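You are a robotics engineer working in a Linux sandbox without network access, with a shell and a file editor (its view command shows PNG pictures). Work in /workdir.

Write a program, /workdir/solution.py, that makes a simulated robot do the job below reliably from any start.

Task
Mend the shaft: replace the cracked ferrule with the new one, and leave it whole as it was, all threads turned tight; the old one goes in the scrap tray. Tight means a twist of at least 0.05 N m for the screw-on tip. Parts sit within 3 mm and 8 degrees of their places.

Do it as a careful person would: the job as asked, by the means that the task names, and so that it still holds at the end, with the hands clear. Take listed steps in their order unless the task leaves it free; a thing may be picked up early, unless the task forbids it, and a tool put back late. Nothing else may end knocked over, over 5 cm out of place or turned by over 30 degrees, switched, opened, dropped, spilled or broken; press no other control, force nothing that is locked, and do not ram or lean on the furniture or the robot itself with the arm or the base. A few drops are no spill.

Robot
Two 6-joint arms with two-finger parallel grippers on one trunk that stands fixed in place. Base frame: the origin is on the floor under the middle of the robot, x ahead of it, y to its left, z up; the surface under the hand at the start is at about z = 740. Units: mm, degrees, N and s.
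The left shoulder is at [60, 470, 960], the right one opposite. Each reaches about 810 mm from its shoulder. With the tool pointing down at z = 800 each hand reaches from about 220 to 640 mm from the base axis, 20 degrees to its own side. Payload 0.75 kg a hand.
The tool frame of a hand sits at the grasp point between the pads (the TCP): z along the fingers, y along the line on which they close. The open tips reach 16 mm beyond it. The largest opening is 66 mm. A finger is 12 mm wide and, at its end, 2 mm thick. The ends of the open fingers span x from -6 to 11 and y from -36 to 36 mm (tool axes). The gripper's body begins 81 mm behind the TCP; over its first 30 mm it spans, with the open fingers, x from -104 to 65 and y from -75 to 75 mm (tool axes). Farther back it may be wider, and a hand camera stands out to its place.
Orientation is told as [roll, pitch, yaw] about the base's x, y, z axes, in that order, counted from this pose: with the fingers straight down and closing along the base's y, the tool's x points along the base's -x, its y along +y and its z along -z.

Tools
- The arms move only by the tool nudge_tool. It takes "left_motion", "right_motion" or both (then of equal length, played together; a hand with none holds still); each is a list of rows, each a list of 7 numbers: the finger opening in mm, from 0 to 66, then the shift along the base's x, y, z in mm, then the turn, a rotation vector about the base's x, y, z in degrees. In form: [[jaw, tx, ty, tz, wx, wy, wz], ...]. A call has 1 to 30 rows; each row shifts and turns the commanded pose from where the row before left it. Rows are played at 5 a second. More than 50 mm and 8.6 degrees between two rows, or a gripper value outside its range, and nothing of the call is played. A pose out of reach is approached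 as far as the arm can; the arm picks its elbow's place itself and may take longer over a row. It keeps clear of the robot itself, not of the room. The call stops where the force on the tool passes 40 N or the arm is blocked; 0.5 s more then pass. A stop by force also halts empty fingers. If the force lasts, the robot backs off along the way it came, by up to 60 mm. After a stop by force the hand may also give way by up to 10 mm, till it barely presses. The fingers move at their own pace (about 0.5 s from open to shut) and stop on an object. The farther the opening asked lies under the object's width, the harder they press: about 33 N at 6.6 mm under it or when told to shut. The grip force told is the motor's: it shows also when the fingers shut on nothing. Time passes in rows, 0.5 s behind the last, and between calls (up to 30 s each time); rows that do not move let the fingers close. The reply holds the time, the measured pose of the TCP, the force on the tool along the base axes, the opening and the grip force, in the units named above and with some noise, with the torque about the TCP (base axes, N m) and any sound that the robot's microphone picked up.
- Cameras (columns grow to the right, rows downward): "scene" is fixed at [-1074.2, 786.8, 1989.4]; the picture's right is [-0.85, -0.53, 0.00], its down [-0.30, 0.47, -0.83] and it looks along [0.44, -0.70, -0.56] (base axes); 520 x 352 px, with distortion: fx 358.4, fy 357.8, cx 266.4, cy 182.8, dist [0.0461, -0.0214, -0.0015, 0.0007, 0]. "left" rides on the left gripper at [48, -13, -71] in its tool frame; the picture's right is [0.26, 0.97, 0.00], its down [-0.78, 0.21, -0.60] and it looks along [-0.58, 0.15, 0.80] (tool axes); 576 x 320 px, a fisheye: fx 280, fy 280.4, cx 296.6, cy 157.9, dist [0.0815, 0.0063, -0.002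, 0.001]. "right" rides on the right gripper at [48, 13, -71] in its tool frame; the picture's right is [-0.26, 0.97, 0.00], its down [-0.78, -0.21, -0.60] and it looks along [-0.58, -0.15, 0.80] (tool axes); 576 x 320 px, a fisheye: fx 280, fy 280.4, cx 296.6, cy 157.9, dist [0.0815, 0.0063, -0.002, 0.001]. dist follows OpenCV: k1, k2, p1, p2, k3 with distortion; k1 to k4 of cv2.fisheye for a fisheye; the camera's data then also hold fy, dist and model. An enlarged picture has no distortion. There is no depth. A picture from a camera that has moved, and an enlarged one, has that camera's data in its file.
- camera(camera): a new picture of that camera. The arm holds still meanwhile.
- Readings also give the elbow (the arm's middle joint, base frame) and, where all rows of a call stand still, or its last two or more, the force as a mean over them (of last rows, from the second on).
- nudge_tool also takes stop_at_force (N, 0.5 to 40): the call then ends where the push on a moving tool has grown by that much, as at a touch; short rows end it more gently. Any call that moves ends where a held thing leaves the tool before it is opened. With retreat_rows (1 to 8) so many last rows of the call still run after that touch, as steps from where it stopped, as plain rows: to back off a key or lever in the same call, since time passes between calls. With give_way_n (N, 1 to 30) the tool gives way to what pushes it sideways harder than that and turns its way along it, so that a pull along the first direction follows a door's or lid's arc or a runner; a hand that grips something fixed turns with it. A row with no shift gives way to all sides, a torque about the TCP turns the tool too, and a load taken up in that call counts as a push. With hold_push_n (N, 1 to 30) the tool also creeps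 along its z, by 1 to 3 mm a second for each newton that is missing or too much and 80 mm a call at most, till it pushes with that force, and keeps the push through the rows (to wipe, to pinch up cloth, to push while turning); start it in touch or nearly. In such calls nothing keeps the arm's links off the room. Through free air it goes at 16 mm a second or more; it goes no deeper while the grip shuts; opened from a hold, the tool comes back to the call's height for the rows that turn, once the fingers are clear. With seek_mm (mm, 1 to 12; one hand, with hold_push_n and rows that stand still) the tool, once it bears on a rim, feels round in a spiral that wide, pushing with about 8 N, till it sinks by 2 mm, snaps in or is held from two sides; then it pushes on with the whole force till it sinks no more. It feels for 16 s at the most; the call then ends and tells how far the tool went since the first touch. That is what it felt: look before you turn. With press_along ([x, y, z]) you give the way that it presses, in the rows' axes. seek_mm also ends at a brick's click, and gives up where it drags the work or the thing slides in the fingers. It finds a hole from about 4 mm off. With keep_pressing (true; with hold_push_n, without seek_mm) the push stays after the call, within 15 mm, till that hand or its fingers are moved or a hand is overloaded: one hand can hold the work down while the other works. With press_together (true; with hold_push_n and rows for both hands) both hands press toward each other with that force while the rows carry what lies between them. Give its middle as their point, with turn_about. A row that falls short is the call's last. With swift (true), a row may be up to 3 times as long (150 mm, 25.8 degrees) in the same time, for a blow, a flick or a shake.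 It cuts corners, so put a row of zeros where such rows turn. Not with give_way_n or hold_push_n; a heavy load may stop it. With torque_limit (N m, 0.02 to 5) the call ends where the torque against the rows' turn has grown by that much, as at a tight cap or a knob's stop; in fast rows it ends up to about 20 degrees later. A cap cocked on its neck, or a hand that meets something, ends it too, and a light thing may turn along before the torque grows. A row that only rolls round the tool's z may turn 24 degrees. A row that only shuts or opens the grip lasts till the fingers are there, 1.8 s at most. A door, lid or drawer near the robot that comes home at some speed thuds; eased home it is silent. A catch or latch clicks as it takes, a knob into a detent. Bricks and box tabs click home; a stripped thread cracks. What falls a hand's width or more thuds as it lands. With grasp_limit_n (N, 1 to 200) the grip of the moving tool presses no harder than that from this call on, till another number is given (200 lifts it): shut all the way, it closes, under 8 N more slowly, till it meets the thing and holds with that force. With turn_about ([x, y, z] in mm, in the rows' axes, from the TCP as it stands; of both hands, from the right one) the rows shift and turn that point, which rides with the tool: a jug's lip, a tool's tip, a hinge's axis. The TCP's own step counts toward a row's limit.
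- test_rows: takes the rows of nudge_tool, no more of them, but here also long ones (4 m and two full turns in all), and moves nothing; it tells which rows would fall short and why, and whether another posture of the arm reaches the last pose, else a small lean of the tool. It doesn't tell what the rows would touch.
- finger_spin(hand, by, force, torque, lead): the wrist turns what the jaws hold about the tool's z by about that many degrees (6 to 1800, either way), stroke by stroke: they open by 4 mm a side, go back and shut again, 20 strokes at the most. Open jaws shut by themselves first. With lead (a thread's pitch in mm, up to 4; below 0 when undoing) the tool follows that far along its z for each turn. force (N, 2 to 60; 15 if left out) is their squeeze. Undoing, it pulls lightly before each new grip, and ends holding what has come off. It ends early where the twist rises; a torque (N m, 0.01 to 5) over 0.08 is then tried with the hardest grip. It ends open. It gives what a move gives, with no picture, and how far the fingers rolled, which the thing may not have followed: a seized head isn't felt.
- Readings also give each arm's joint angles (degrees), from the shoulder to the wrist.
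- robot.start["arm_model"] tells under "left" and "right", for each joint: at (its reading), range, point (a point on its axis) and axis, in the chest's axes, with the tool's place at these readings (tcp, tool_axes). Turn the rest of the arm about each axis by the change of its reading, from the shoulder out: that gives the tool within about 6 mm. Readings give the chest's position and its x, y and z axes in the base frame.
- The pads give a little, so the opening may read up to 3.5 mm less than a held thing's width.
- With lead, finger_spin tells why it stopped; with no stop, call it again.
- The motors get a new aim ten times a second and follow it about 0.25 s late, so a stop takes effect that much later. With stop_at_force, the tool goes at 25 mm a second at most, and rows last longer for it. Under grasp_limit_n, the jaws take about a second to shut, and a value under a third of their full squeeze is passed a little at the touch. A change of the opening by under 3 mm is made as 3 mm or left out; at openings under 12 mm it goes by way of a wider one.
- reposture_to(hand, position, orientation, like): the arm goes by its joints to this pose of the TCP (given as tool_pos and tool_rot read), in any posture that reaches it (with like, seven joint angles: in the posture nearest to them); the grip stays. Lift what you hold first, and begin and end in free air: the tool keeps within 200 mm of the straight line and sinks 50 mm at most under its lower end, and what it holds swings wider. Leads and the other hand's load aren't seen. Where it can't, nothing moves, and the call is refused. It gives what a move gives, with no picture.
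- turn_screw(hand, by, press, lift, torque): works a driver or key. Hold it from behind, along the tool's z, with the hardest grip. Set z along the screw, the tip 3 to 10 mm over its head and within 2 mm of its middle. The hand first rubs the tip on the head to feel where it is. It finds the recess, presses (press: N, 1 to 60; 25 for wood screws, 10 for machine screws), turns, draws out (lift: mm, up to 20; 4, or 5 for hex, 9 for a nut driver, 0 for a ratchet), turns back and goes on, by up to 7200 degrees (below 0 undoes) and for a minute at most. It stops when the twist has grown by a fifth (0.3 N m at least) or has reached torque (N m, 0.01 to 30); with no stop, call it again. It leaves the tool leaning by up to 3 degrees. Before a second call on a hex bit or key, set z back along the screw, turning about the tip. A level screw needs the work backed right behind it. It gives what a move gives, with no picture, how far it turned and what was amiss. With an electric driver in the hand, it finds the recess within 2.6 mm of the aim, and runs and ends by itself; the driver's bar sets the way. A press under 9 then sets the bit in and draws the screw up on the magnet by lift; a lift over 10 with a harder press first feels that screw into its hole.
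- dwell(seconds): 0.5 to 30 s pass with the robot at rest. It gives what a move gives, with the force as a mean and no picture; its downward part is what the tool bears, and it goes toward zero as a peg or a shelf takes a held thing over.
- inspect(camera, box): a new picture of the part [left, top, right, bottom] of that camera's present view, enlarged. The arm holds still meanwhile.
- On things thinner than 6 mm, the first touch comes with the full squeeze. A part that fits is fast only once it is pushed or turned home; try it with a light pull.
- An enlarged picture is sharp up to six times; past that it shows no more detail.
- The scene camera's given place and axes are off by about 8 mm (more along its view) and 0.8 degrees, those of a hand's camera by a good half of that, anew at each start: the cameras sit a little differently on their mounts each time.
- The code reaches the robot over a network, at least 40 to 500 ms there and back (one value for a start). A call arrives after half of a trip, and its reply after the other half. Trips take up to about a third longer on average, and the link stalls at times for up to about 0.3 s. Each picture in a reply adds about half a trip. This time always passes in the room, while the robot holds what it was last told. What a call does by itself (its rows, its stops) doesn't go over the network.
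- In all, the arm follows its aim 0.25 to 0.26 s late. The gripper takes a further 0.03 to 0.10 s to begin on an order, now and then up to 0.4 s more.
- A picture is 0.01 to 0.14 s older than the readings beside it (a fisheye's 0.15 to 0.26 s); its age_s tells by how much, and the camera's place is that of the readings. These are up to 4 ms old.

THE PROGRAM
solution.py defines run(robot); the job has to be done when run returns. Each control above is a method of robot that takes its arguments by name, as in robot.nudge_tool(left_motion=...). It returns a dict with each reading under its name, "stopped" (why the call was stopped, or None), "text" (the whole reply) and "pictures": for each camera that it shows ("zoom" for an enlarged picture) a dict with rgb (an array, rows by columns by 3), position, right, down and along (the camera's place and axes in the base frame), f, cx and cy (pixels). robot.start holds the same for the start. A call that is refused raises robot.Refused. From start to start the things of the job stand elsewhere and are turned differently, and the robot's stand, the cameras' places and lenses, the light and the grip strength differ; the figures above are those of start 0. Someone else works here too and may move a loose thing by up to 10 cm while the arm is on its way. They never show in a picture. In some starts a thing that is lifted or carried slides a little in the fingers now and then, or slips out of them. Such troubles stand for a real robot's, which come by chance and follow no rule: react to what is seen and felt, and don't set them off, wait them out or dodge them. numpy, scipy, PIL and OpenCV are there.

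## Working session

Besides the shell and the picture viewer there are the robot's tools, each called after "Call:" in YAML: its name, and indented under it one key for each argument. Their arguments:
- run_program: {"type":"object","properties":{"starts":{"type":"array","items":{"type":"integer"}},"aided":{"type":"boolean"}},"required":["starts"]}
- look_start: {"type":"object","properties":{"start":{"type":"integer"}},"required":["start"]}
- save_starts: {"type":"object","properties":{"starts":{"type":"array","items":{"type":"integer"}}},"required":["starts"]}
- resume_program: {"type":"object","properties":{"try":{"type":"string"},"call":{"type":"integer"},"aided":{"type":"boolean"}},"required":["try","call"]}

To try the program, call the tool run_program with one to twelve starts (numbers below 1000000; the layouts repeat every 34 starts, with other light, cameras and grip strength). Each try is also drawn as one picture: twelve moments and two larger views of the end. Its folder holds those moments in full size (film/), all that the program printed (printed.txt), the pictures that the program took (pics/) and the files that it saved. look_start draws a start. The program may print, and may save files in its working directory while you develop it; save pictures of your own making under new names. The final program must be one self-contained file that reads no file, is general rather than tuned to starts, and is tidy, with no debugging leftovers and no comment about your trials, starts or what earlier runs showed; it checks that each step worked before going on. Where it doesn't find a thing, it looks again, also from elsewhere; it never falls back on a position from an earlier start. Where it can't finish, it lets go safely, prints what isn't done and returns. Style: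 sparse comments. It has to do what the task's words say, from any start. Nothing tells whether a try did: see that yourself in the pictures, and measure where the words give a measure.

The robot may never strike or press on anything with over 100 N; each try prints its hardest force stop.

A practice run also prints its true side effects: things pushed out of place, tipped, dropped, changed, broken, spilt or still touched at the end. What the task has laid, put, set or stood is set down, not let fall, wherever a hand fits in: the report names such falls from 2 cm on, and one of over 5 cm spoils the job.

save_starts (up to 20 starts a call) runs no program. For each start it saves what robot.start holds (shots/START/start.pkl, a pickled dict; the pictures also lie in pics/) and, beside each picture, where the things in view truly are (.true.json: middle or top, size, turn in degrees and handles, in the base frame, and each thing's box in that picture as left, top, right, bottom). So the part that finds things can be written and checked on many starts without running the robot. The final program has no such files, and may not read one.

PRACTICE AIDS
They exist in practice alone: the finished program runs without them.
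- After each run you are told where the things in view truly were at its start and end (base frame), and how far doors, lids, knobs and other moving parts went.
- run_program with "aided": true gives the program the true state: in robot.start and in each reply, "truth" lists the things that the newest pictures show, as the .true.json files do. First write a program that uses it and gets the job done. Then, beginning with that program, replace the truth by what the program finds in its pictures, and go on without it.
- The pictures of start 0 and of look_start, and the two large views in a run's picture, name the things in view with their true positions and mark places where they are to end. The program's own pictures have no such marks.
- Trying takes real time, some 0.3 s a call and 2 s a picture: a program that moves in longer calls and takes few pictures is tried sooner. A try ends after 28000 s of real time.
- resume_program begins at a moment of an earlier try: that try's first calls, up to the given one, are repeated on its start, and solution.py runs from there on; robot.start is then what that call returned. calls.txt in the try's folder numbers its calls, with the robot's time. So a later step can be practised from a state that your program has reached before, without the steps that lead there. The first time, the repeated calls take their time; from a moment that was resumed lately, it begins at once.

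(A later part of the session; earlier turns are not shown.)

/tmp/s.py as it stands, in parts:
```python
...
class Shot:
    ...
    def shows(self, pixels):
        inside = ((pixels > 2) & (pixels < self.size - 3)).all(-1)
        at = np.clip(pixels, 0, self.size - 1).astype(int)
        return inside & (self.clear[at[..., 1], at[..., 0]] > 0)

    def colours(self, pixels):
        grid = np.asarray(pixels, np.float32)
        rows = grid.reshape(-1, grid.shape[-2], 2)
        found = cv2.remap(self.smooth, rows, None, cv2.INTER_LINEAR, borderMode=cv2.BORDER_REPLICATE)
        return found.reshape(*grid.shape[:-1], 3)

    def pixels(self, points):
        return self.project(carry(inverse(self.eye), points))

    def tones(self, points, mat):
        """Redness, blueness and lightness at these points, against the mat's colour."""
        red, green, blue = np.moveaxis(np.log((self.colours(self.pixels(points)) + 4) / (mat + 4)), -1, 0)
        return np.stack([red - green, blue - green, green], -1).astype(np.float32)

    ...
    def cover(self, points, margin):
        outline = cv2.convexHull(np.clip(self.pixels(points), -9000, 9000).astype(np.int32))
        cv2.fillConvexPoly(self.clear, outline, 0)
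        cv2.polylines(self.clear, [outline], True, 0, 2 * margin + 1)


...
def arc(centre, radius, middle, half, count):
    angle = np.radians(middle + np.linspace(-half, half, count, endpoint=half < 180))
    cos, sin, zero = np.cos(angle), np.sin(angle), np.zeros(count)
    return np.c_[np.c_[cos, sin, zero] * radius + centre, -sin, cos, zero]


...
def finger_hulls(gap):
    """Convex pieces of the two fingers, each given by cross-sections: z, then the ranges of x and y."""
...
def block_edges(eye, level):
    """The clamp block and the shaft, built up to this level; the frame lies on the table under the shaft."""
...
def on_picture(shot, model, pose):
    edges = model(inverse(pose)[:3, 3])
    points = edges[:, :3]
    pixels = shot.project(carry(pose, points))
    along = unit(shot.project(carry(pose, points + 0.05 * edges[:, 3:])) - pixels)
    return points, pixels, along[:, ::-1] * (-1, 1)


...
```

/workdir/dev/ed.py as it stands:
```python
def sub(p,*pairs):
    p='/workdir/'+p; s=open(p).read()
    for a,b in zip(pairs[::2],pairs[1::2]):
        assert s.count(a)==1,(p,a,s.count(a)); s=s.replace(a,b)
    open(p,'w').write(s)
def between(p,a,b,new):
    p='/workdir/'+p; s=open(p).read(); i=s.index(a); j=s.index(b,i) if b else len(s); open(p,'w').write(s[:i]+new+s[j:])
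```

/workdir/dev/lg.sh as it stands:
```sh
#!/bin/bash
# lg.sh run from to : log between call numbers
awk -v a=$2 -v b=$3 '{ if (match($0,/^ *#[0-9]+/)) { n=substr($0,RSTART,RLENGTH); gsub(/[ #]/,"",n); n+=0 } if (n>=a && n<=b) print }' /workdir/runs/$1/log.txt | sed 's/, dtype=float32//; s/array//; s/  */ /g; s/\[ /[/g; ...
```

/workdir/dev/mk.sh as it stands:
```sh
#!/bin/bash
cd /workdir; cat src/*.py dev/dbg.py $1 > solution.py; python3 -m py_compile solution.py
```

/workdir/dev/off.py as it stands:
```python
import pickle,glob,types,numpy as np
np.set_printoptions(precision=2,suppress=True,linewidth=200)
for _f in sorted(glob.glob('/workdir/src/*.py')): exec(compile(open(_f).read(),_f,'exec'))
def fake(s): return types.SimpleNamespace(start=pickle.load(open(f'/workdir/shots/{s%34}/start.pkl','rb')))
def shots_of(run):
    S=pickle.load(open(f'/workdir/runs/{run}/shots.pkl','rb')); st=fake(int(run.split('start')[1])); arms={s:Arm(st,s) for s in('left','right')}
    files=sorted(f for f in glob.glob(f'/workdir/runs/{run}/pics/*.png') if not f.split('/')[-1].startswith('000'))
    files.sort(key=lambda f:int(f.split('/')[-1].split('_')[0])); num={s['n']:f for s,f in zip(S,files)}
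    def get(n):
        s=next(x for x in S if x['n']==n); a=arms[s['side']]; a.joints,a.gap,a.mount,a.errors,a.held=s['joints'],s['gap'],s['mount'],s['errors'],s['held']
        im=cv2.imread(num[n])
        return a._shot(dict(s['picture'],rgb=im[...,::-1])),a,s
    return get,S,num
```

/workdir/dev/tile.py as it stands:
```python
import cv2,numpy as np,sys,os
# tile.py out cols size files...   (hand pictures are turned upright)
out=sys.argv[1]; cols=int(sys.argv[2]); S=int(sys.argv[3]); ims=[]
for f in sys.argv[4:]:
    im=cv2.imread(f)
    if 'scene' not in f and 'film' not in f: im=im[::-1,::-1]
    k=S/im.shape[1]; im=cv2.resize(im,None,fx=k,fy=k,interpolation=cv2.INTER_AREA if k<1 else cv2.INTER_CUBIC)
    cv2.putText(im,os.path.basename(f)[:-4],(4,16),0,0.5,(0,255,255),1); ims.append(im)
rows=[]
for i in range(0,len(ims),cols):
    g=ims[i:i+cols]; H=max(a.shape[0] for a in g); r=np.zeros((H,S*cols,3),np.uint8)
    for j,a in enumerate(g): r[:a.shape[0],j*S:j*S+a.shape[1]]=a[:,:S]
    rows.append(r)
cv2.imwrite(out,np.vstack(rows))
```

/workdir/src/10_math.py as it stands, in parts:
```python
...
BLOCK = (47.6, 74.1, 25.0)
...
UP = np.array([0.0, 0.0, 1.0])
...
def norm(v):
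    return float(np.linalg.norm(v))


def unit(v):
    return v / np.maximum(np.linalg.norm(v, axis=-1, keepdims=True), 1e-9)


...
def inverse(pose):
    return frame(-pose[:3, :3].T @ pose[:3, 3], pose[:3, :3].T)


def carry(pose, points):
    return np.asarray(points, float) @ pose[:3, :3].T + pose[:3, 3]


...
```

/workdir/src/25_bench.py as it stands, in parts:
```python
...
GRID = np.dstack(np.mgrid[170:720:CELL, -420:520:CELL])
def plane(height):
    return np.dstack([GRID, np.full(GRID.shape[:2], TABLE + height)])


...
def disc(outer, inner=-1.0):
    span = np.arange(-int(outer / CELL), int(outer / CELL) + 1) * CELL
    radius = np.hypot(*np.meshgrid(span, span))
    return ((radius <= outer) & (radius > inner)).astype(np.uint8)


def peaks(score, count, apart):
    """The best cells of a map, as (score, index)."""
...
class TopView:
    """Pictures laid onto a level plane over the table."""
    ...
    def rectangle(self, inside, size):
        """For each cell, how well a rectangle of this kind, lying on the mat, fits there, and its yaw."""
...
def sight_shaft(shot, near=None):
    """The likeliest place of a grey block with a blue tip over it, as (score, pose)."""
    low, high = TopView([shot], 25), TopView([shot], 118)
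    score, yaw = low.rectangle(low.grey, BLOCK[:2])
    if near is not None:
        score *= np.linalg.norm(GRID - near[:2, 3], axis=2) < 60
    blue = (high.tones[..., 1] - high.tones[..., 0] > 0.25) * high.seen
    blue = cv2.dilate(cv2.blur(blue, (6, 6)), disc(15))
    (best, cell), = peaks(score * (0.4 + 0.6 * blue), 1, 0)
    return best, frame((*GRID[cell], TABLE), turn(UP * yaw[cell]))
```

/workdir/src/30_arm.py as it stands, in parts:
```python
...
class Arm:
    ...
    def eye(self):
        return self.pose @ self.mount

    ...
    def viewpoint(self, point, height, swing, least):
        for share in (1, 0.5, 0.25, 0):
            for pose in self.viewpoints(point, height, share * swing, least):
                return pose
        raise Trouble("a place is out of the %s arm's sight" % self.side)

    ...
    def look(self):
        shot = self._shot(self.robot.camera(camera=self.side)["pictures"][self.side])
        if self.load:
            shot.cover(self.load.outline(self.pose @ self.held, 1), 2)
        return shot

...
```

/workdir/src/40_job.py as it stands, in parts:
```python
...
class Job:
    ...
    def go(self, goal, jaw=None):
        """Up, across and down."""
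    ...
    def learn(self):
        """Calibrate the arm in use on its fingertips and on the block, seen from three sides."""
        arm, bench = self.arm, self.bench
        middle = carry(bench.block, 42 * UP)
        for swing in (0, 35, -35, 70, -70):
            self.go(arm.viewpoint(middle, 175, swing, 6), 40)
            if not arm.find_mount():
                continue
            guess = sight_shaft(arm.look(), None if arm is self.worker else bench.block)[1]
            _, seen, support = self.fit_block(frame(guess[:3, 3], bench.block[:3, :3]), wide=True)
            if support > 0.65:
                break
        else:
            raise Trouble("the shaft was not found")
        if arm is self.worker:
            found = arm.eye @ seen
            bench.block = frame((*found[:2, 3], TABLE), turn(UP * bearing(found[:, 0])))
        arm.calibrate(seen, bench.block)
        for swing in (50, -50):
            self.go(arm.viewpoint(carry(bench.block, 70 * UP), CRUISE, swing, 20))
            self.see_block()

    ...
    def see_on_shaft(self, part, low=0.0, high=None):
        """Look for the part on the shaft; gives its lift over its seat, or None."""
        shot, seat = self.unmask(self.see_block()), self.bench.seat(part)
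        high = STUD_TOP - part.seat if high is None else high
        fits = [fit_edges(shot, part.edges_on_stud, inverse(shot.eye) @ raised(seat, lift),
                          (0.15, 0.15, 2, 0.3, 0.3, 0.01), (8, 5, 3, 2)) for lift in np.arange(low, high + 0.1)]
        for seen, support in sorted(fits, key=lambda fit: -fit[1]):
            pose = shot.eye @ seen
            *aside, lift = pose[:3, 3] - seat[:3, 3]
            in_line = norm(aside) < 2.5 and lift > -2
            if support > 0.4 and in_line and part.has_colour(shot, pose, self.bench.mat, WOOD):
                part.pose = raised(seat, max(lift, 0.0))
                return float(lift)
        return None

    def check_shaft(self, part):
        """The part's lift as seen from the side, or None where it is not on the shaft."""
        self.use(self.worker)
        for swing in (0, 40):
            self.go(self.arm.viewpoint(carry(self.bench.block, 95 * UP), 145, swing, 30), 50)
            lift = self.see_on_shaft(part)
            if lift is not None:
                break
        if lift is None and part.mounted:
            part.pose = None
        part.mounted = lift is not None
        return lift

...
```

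View /workdir/view/a.png

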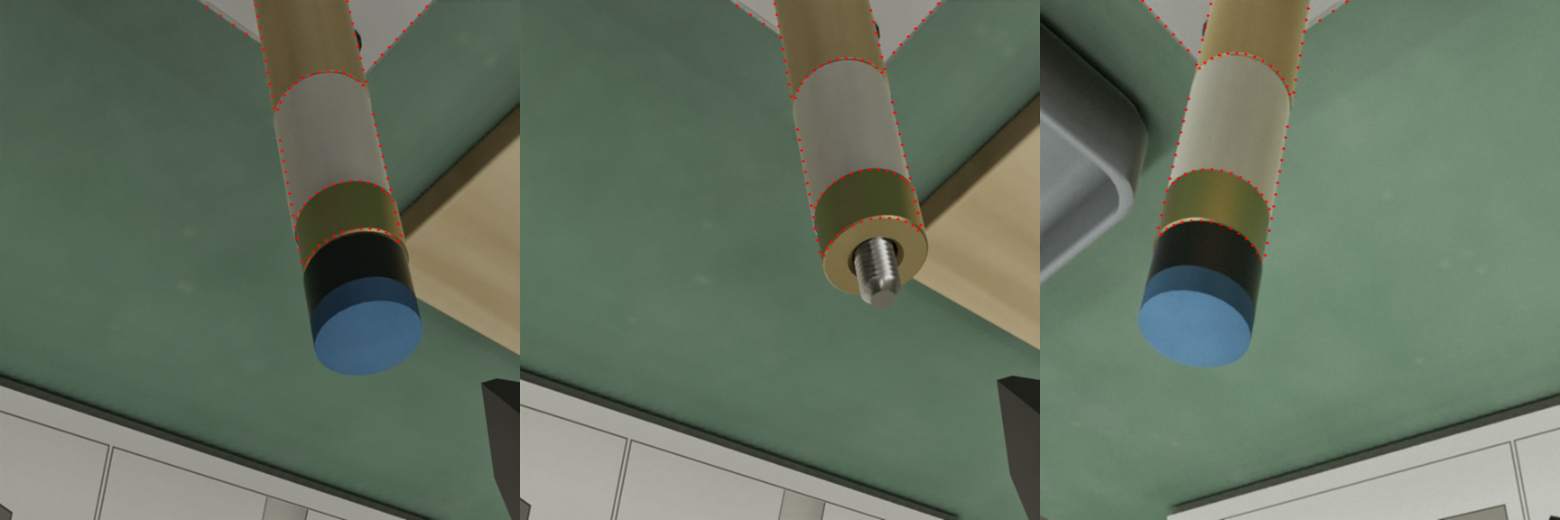

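```bash
cd /workdir && cat > dev/t.py <<'EOF'
exec(open('/workdir/dev/off.py').read())
for run,n in (('042_start147',437),('042_start137',411)):
    get,S,num=shots_of(run)
    n=min(num,key=lambda k:abs(k-n)); shot,a,s=get(n); block=s['block']
    for h,lean in ((145,30),(150,26),(155,20)):
      for aim in (95,80,70,60,50):
        pose=a.viewpoint(carry(block,aim*UP),h,0,lean); eye=pose@a.mount
        L=a.lens; L.eye=eye; L.clear[:]=1
        for hull in finger_hulls(50): L.cover(carry(pose,hull),4)
        pts,px,_=on_picture(L,lambda e:block_edges(e,120),inverse(eye)@block)
        tip=L.pixels(carry(block,arc(UP*119,6.5,0,180,20)[:,:3])); e=carry(inverse(block),eye[:3,3])-110*UP
        print(run,h,lean,aim,'block %.2f'%L.shows(px[pts[:,2]<30]).mean(),'tip %.2f'%L.shows(tip).mean(),tip.mean(0),'dist %.0f slant %.0f'%(norm(e),np.degrees(np.arccos(unit(e)[2]))),'finger',carry(inverse(block)@pose,(0,0,16)))
EOF
python3 dev/t.py
```

```text
042_start147 145 30 95 block 0.07 tip 1.00 [324.01  78.31] dist 138 slant 48 finger [  5.52 -19.23 145.  ]
042_start147 145 30 80 block 0.21 tip 1.00 [328.05  95.89] dist 149 slant 52 finger [ -3.23 -30.8  145.  ]
042_start147 145 30 70 block 0.46 tip 1.00 [330.34 106.05] dist 157 slant 54 finger [ -9.06 -38.51 145.  ]
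042_start147 145 30 60 block 0.78 tip 1.00 [332.37 115.17] dist 165 slant 56 finger [-14.89 -46.23 145.  ]
042_start147 145 30 50 block 0.87 tip 1.00 [334.17 123.38] dist 173 slant 58 finger [-20.72 -53.94 145.  ]
042_start147 150 26 95 block 0.13 tip 1.00 [323.15  74.64] dist 143 slant 44 finger [  5.47 -19.3  150.  ]
042_start147 150 26 80 block 0.34 tip 1.00 [326.98  91.22] dist 152 slant 47 finger [ -2.13 -29.35 150.  ]
042_start147 150 26 70 block 0.56 tip 1.00 [329.22 101.07] dist 158 slant 49 finger [ -7.2  -36.05 150.  ]
042_start147 150 26 60 block 0.87 tip 1.00 [331.24 110.09] dist 165 slant 51 finger [-12.26 -42.75 150.  ]
042_start147 150 26 50 block 0.87 tip 1.00 [333.07 118.35] dist 171 slant 53 finger [-17.33 -49.45 150.  ]
042_start147 155 20 95 block 0.25 tip 1.00 [322.04  69.9 ] dist 147 slant 37 finger [  7.34 -16.83 155.  ]
042_start147 155 20 80 block 0.47 tip 1.00 [325.51  84.82] dist 153 slant 40 finger [  1.23 -24.92 155.  ]
042_start147 155 20 70 block 0.73 tip 1.00 [327.61  93.97] dist 158 slant 42 finger [ -2.85 -30.3  155.  ]
042_start147 155 20 60 block 0.87 tip 1.00 [329.55 102.56] dist 162 slant 44 finger [ -6.92 -35.69 155.  ]
042_start147 155 20 50 block 0.87 tip 1.00 [331.35 110.6 ] dist 167 slant 46 finger [-11.   -41.08 155.  ]
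042_start137 145 30 95 block 0.06 tip 1.00 [269.27  82.15] dist 126 slant 49 finger [  4.61  14.32 145.  ]
042_start137 145 30 80 block 0.19 tip 1.00 [265.04 101.03] dist 137 slant 53 finger [ -4.22  25.83 145.  ]
042_start137 145 30 70 block 0.40 tip 1.00 [262.67 111.79] dist 145 slant 55 finger [-10.1  33.5 145. ]
042_start137 145 30 60 block 0.75 tip 1.00 [260.6  121.33] dist 153 slant 57 finger [-15.99  41.18 145.  ]
042_start137 145 30 50 block 0.87 tip 1.00 [258.78 129.85] dist 161 slant 59 finger [-21.87  48.85 145.  ]
042_start137 150 26 95 block 0.11 tip 1.00 [270.24  77.91] dist 131 slant 44 finger [  4.43  14.55 150.  ]
042_start137 150 26 80 block 0.30 tip 1.00 [266.21  95.74] dist 140 slant 48 finger [ -3.24  24.55 150.  ]
042_start137 150 26 70 block 0.49 tip 1.00 [263.89 106.22] dist 146 slant 50 finger [ -8.35  31.22 150.  ]
042_start137 150 26 60 block 0.80 tip 1.00 [261.82 115.72] dist 153 slant 52 finger [-13.47  37.89 150.  ]
042_start137 150 26 50 block 0.87 tip 1.00 [259.95 124.37] dist 160 slant 54 finger [-18.58  44.55 150.  ]
042_start137 155 20 95 block 0.20 tip 1.00 [271.47  72.56] dist 135 slant 38 finger [  6.16  12.3  155.  ]
042_start137 155 20 80 block 0.42 tip 1.00 [267.81  88.63] dist 142 slant 41 finger [ -0.01  20.34 155.  ]
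042_start137 155 20 70 block 0.67 tip 1.00 [265.62  98.41] dist 146 slant 43 finger [ -4.12  25.7  155.  ]
042_start137 155 20 60 block 0.87 tip 1.00 [263.61 107.53] dist 151 slant 45 finger [ -8.23  31.06 155.  ]
042_start137 155 20 50 block 0.87 tip 1.00 [261.75 116.02] dist 156 slant 47 finger [-12.34  36.42 155.  ]
```

```bash
cd /workdir && mkdir -p keep/src042 && cp src/*.py keep/src042/ && cat > /tmp/e.py <<'EOF'
import sys; sys.path.insert(0,'dev')
from ed import *
sub('src/40_job.py',
'''carry(self.bench.block, 95 * UP), 145, swing, 30), 50)''','''carry(self.bench.block, 60 * UP), 150, swing, 26), 50)''',
'''            if support > 0.4 and in_line and''','''            if support > 0.35 and in_line and''',
'''        for swing in (0, 35, -35, 70, -70):
            self.go(arm.viewpoint(middle, 175, swing, 6), 40)
''','''        for swing, near in product((0, 35, -35, 70, -70), (bench.block, None)):
            self.go(arm.viewpoint(middle, 175, swing, 6), 40)
''',
'''sight_shaft(arm.look(), None if arm is self.worker else bench.block)[1]''','''sight_shaft(arm.look(), near)[1]''')
EOF
python3 /tmp/e.py && awk 'length>120' src/*.py; dev/mk.sh; grep -H "BLOCK.*wide" runs/03[0-9]*/log.txt runs/042*/log.txt | sed 's/runs.//; s/.log.txt: */ /' | awk '$5<0.8' | cut -c1-110;  grep -H "BLOCK.*wide" runs/03[0-9]*/log.txt runs/042*/log.txt | wc -l
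```

```text
032_start22 BLOCK #151 wide 0.66 [ 2.41 -2.54 -3.68 -0.22 -0.13 -0.32]
032_start30 BLOCK #205 wide 0.27 [ 12.98  23.78 -33.4    1.91   9.88  -0.45]
032_start32 BLOCK #282 wide 0.6 [11.88 25.12  4.22 -2.32  0.23 -0.31]
033_start14 BLOCK #280 wide 0.18 [  7.91 -33.46   8.78 -14.17   3.61  -7.78]
037_start14 BLOCK #432 wide 0.19 [ -7.55 -19.05  27.38 -17.52  -3.06   0.64]
042_start150 BLOCK #11 wide 0.25 [ 14.8  -24.08 -14.83  -1.   -13.78  -0.98]
042_start150 BLOCK #15 wide 0.19 [ 4.   -9.28  1.65  3.06 -5.14 -1.54]
99
```

```bash
cd /workdir && python3 dev/tile.py view/a.png 4 380 runs/032_start30/v205_block.jpg runs/032_start32/v282_block.jpg runs/033_start14/v280_block.jpg runs/037_start14/v432_block.jpg; dev/lg.sh 037_start14 427 442 | cut -c1-120
```

```text
 #428 872s r [-153.16 -360.88 306.06] y0 l0.7 F [1.94 0.81 0.75] M [0.03, -0.11, 0.02] g 49.9 0.0 
 > learn
 #429 877s l [-4.07 29.17 173.46] y-55 l13.8 F [-3.27 3.82 -0.62] M [-0.06, -0.03, 0.01] g 40.0 0.0 
 MOUNT True [46.43 -12.47 -72.03 -31.4 -23.97 72.28]
 BLOCK #432 wide 0.19 [-7.55 -19.05 27.38 -17.52 -3.06 0.64]
 #433 883s l [-31.78 24.26 173.48] y-20 l17.8 F [3.72 -6.23 0.57] M [0.06, 0.07, 0.03] g 40.0 0.1 
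 MOUNT True [46.57 -12.77 -71.8 -31.63 -23.96 72.17]
 BLOCK #436 wide 0.89 [-20.46 -0.81 -1.76 -0.54 0.47 2.18]
 #437 887s l [-28.05 15.99 151.77] y-4 l19.4 F [-0.8 2. 0.7] M [0.04, 0.1, 0.02] g 40.0 0.0 
 BLOCK #438 0.86 [0.45 -0.29 1.05 -0.11 -0.26 0.02]
 #439 893s l [23.16 34.27 152.93] y-104 l23.3 F [3.65 -3.42 -0.42] M [0.0, -0.05, 0.02] g 40.0 0.1 
 BLOCK #440 0.84 [-0.14 -0.79 0.27 -0.29 0.57 -0.11]
 > pick collar [451.95 -34.01 786.62]
 #441 896s l [22.98 43.93 91.19] y-105 l39.8 F [-1.1 1.5 1.1] M [0.06, -0.02, 0.0] g 26.0 0.0 
 > see_loose collar
 FIND #442 collar 0.91 [450.62 -40.26 770.56] tilt 0.0 col1 cr1 ERR [0.13 -0. 0.56] tilt 180 yaw 12.0
```

View /workdir/view/a.png

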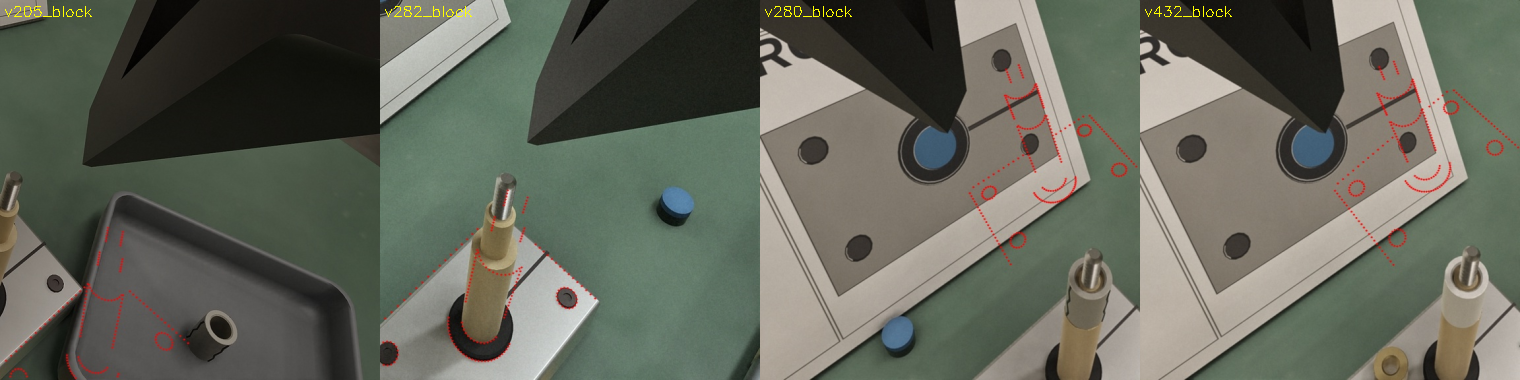

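```bash
cd /workdir && cat > dev/t.py <<'EOF'
exec(open('/workdir/dev/off.py').read())
ims=[]
for run,n in (('042_start150',3),('042_start150',6),('042_start150',10),('042_start150',14),('042_start150',18),('037_start14',431),('033_start14',279),('032_start30',204)):
    get,S,num=shots_of(run)
    shot,a,s=get(n); block=s['block']
    r=[sight_shaft(shot,near) for near in (block,None)]
    print(run,n,None if block is None else block[:2,3],[(round(x[0],2),x[1][:2,3]) for x in r])
    low=TopView([shot],25); sc,_=low.rectangle(low.grey,BLOCK[:2])
    im=shot.colours(shot.pixels(plane(25)))[...,::-1]*low.seen[...,None]
    ims.append(np.vstack([im[70:290,150:350],np.dstack([low.grey,low.mat,sc])[70:290,150:350]*255]))
cv2.imwrite('/workdir/view/a.png',np.hstack(ims))
EOF
python3 dev/t.py
```

```text
042_start150 3 None [(0.67, array([437. , -40.5])), (0.67, array([437. , -40.5]))]
042_start150 6 None [(0.72, array([441.5, -72. ])), (0.72, array([441.5, -72. ]))]
042_start150 10 [441.5 -72. ] [(0.29, array([497. , -94.5])), (0.32, array([510.5, -76.5]))]
042_start150 14 [441.5 -72. ] [(0.21, array([435.5, -60. ])), (0.27, array([515., -99.]))]
042_start150 18 [441.5 -72. ] [(0.58, array([437., -57.])), (0.58, array([437., -57.]))]
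037_start14 431 [436.56 -58.31] [(0.22, array([491. , -34.5])), (0.26, array([497. , -22.5]))]
033_start14 279 [436.71 -58.13] [(0.2, array([491., -33.])), (0.24, array([498.5, -22.5]))]
032_start30 204 [426.75 -49.71] [(0.16, array([ 395. , -100.5])), (0.31, array([642.5,  85.5]))][ WARN:0@31.456] global loadsave.cpp:1063 imwrite_ Unsupported depth image for selected encoder is fallbacked to CV_8U.
```

View /workdir/view/a.png

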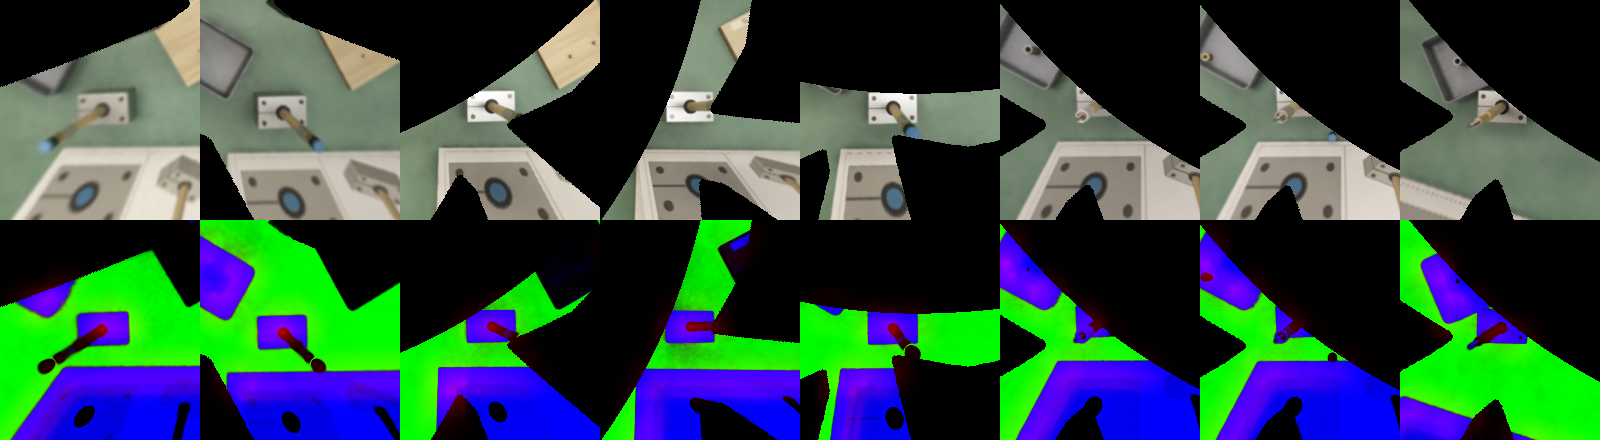

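```bash
cd /workdir && cat > /tmp/e.py <<'EOF'
import sys; sys.path.insert(0,'dev')
from ed import *
sub('src/25_bench.py',
'''    """The likeliest place of a grey block with a blue tip over it, as (score, pose)."""
    low, high = TopView([shot], 25), TopView([shot], 118)
    score, yaw = low.rectangle(low.grey, BLOCK[:2])
    if near is not None:
        score *= np.linalg.norm(GRID - near[:2, 3], axis=2) < 60
    blue = (high.tones[..., 1] - high.tones[..., 0] > 0.25) * high.seen
    blue = cv2.dilate(cv2.blur(blue, (6, 6)), disc(15))
    (best, cell), = peaks(score * (0.4 + 0.6 * blue), 1, 0)
''','''    """The likeliest place, as (score, pose), of a grey block near a guess or else under a blue tip."""
    low, high = TopView([shot], 25), TopView([shot], 118)
    score, yaw = low.rectangle(low.grey, BLOCK[:2])
    if near is None:
        blue = (high.tones[..., 1] - high.tones[..., 0] > 0.25) * high.seen
        score *= 0.4 + 0.6 * cv2.dilate(cv2.blur(blue, (6, 6)), disc(15))
    else:
        score *= np.linalg.norm(GRID - near[:2, 3], axis=2) < 55
    (best, cell), = peaks(score, 1, 0)
''')
EOF
python3 /tmp/e.py && python3 dev/t.py 2>/dev/null; dev/mk.sh
```

```text
042_start150 3 None [(0.67, array([437. , -40.5])), (0.67, array([437. , -40.5]))]
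042_start150 6 None [(0.72, array([441.5, -72. ])), (0.72, array([441.5, -72. ]))]
042_start150 10 [441.5 -72. ] [(0.59, array([434. , -58.5])), (0.32, array([510.5, -76.5]))]
042_start150 14 [441.5 -72. ] [(0.54, array([435.5, -60. ])), (0.27, array([515., -99.]))]
042_start150 18 [441.5 -72. ] [(0.58, array([437., -57.])), (0.58, array([437., -57.]))]
037_start14 431 [436.56 -58.31] [(0.32, array([435.5, -66. ])), (0.26, array([497. , -22.5]))]
033_start14 279 [436.71 -58.13] [(0.28, array([489.5, -73.5])), (0.24, array([498.5, -22.5]))]
032_start30 204 [426.75 -49.71] [(0.37, array([437. , -43.5])), (0.31, array([642.5,  85.5]))]
```

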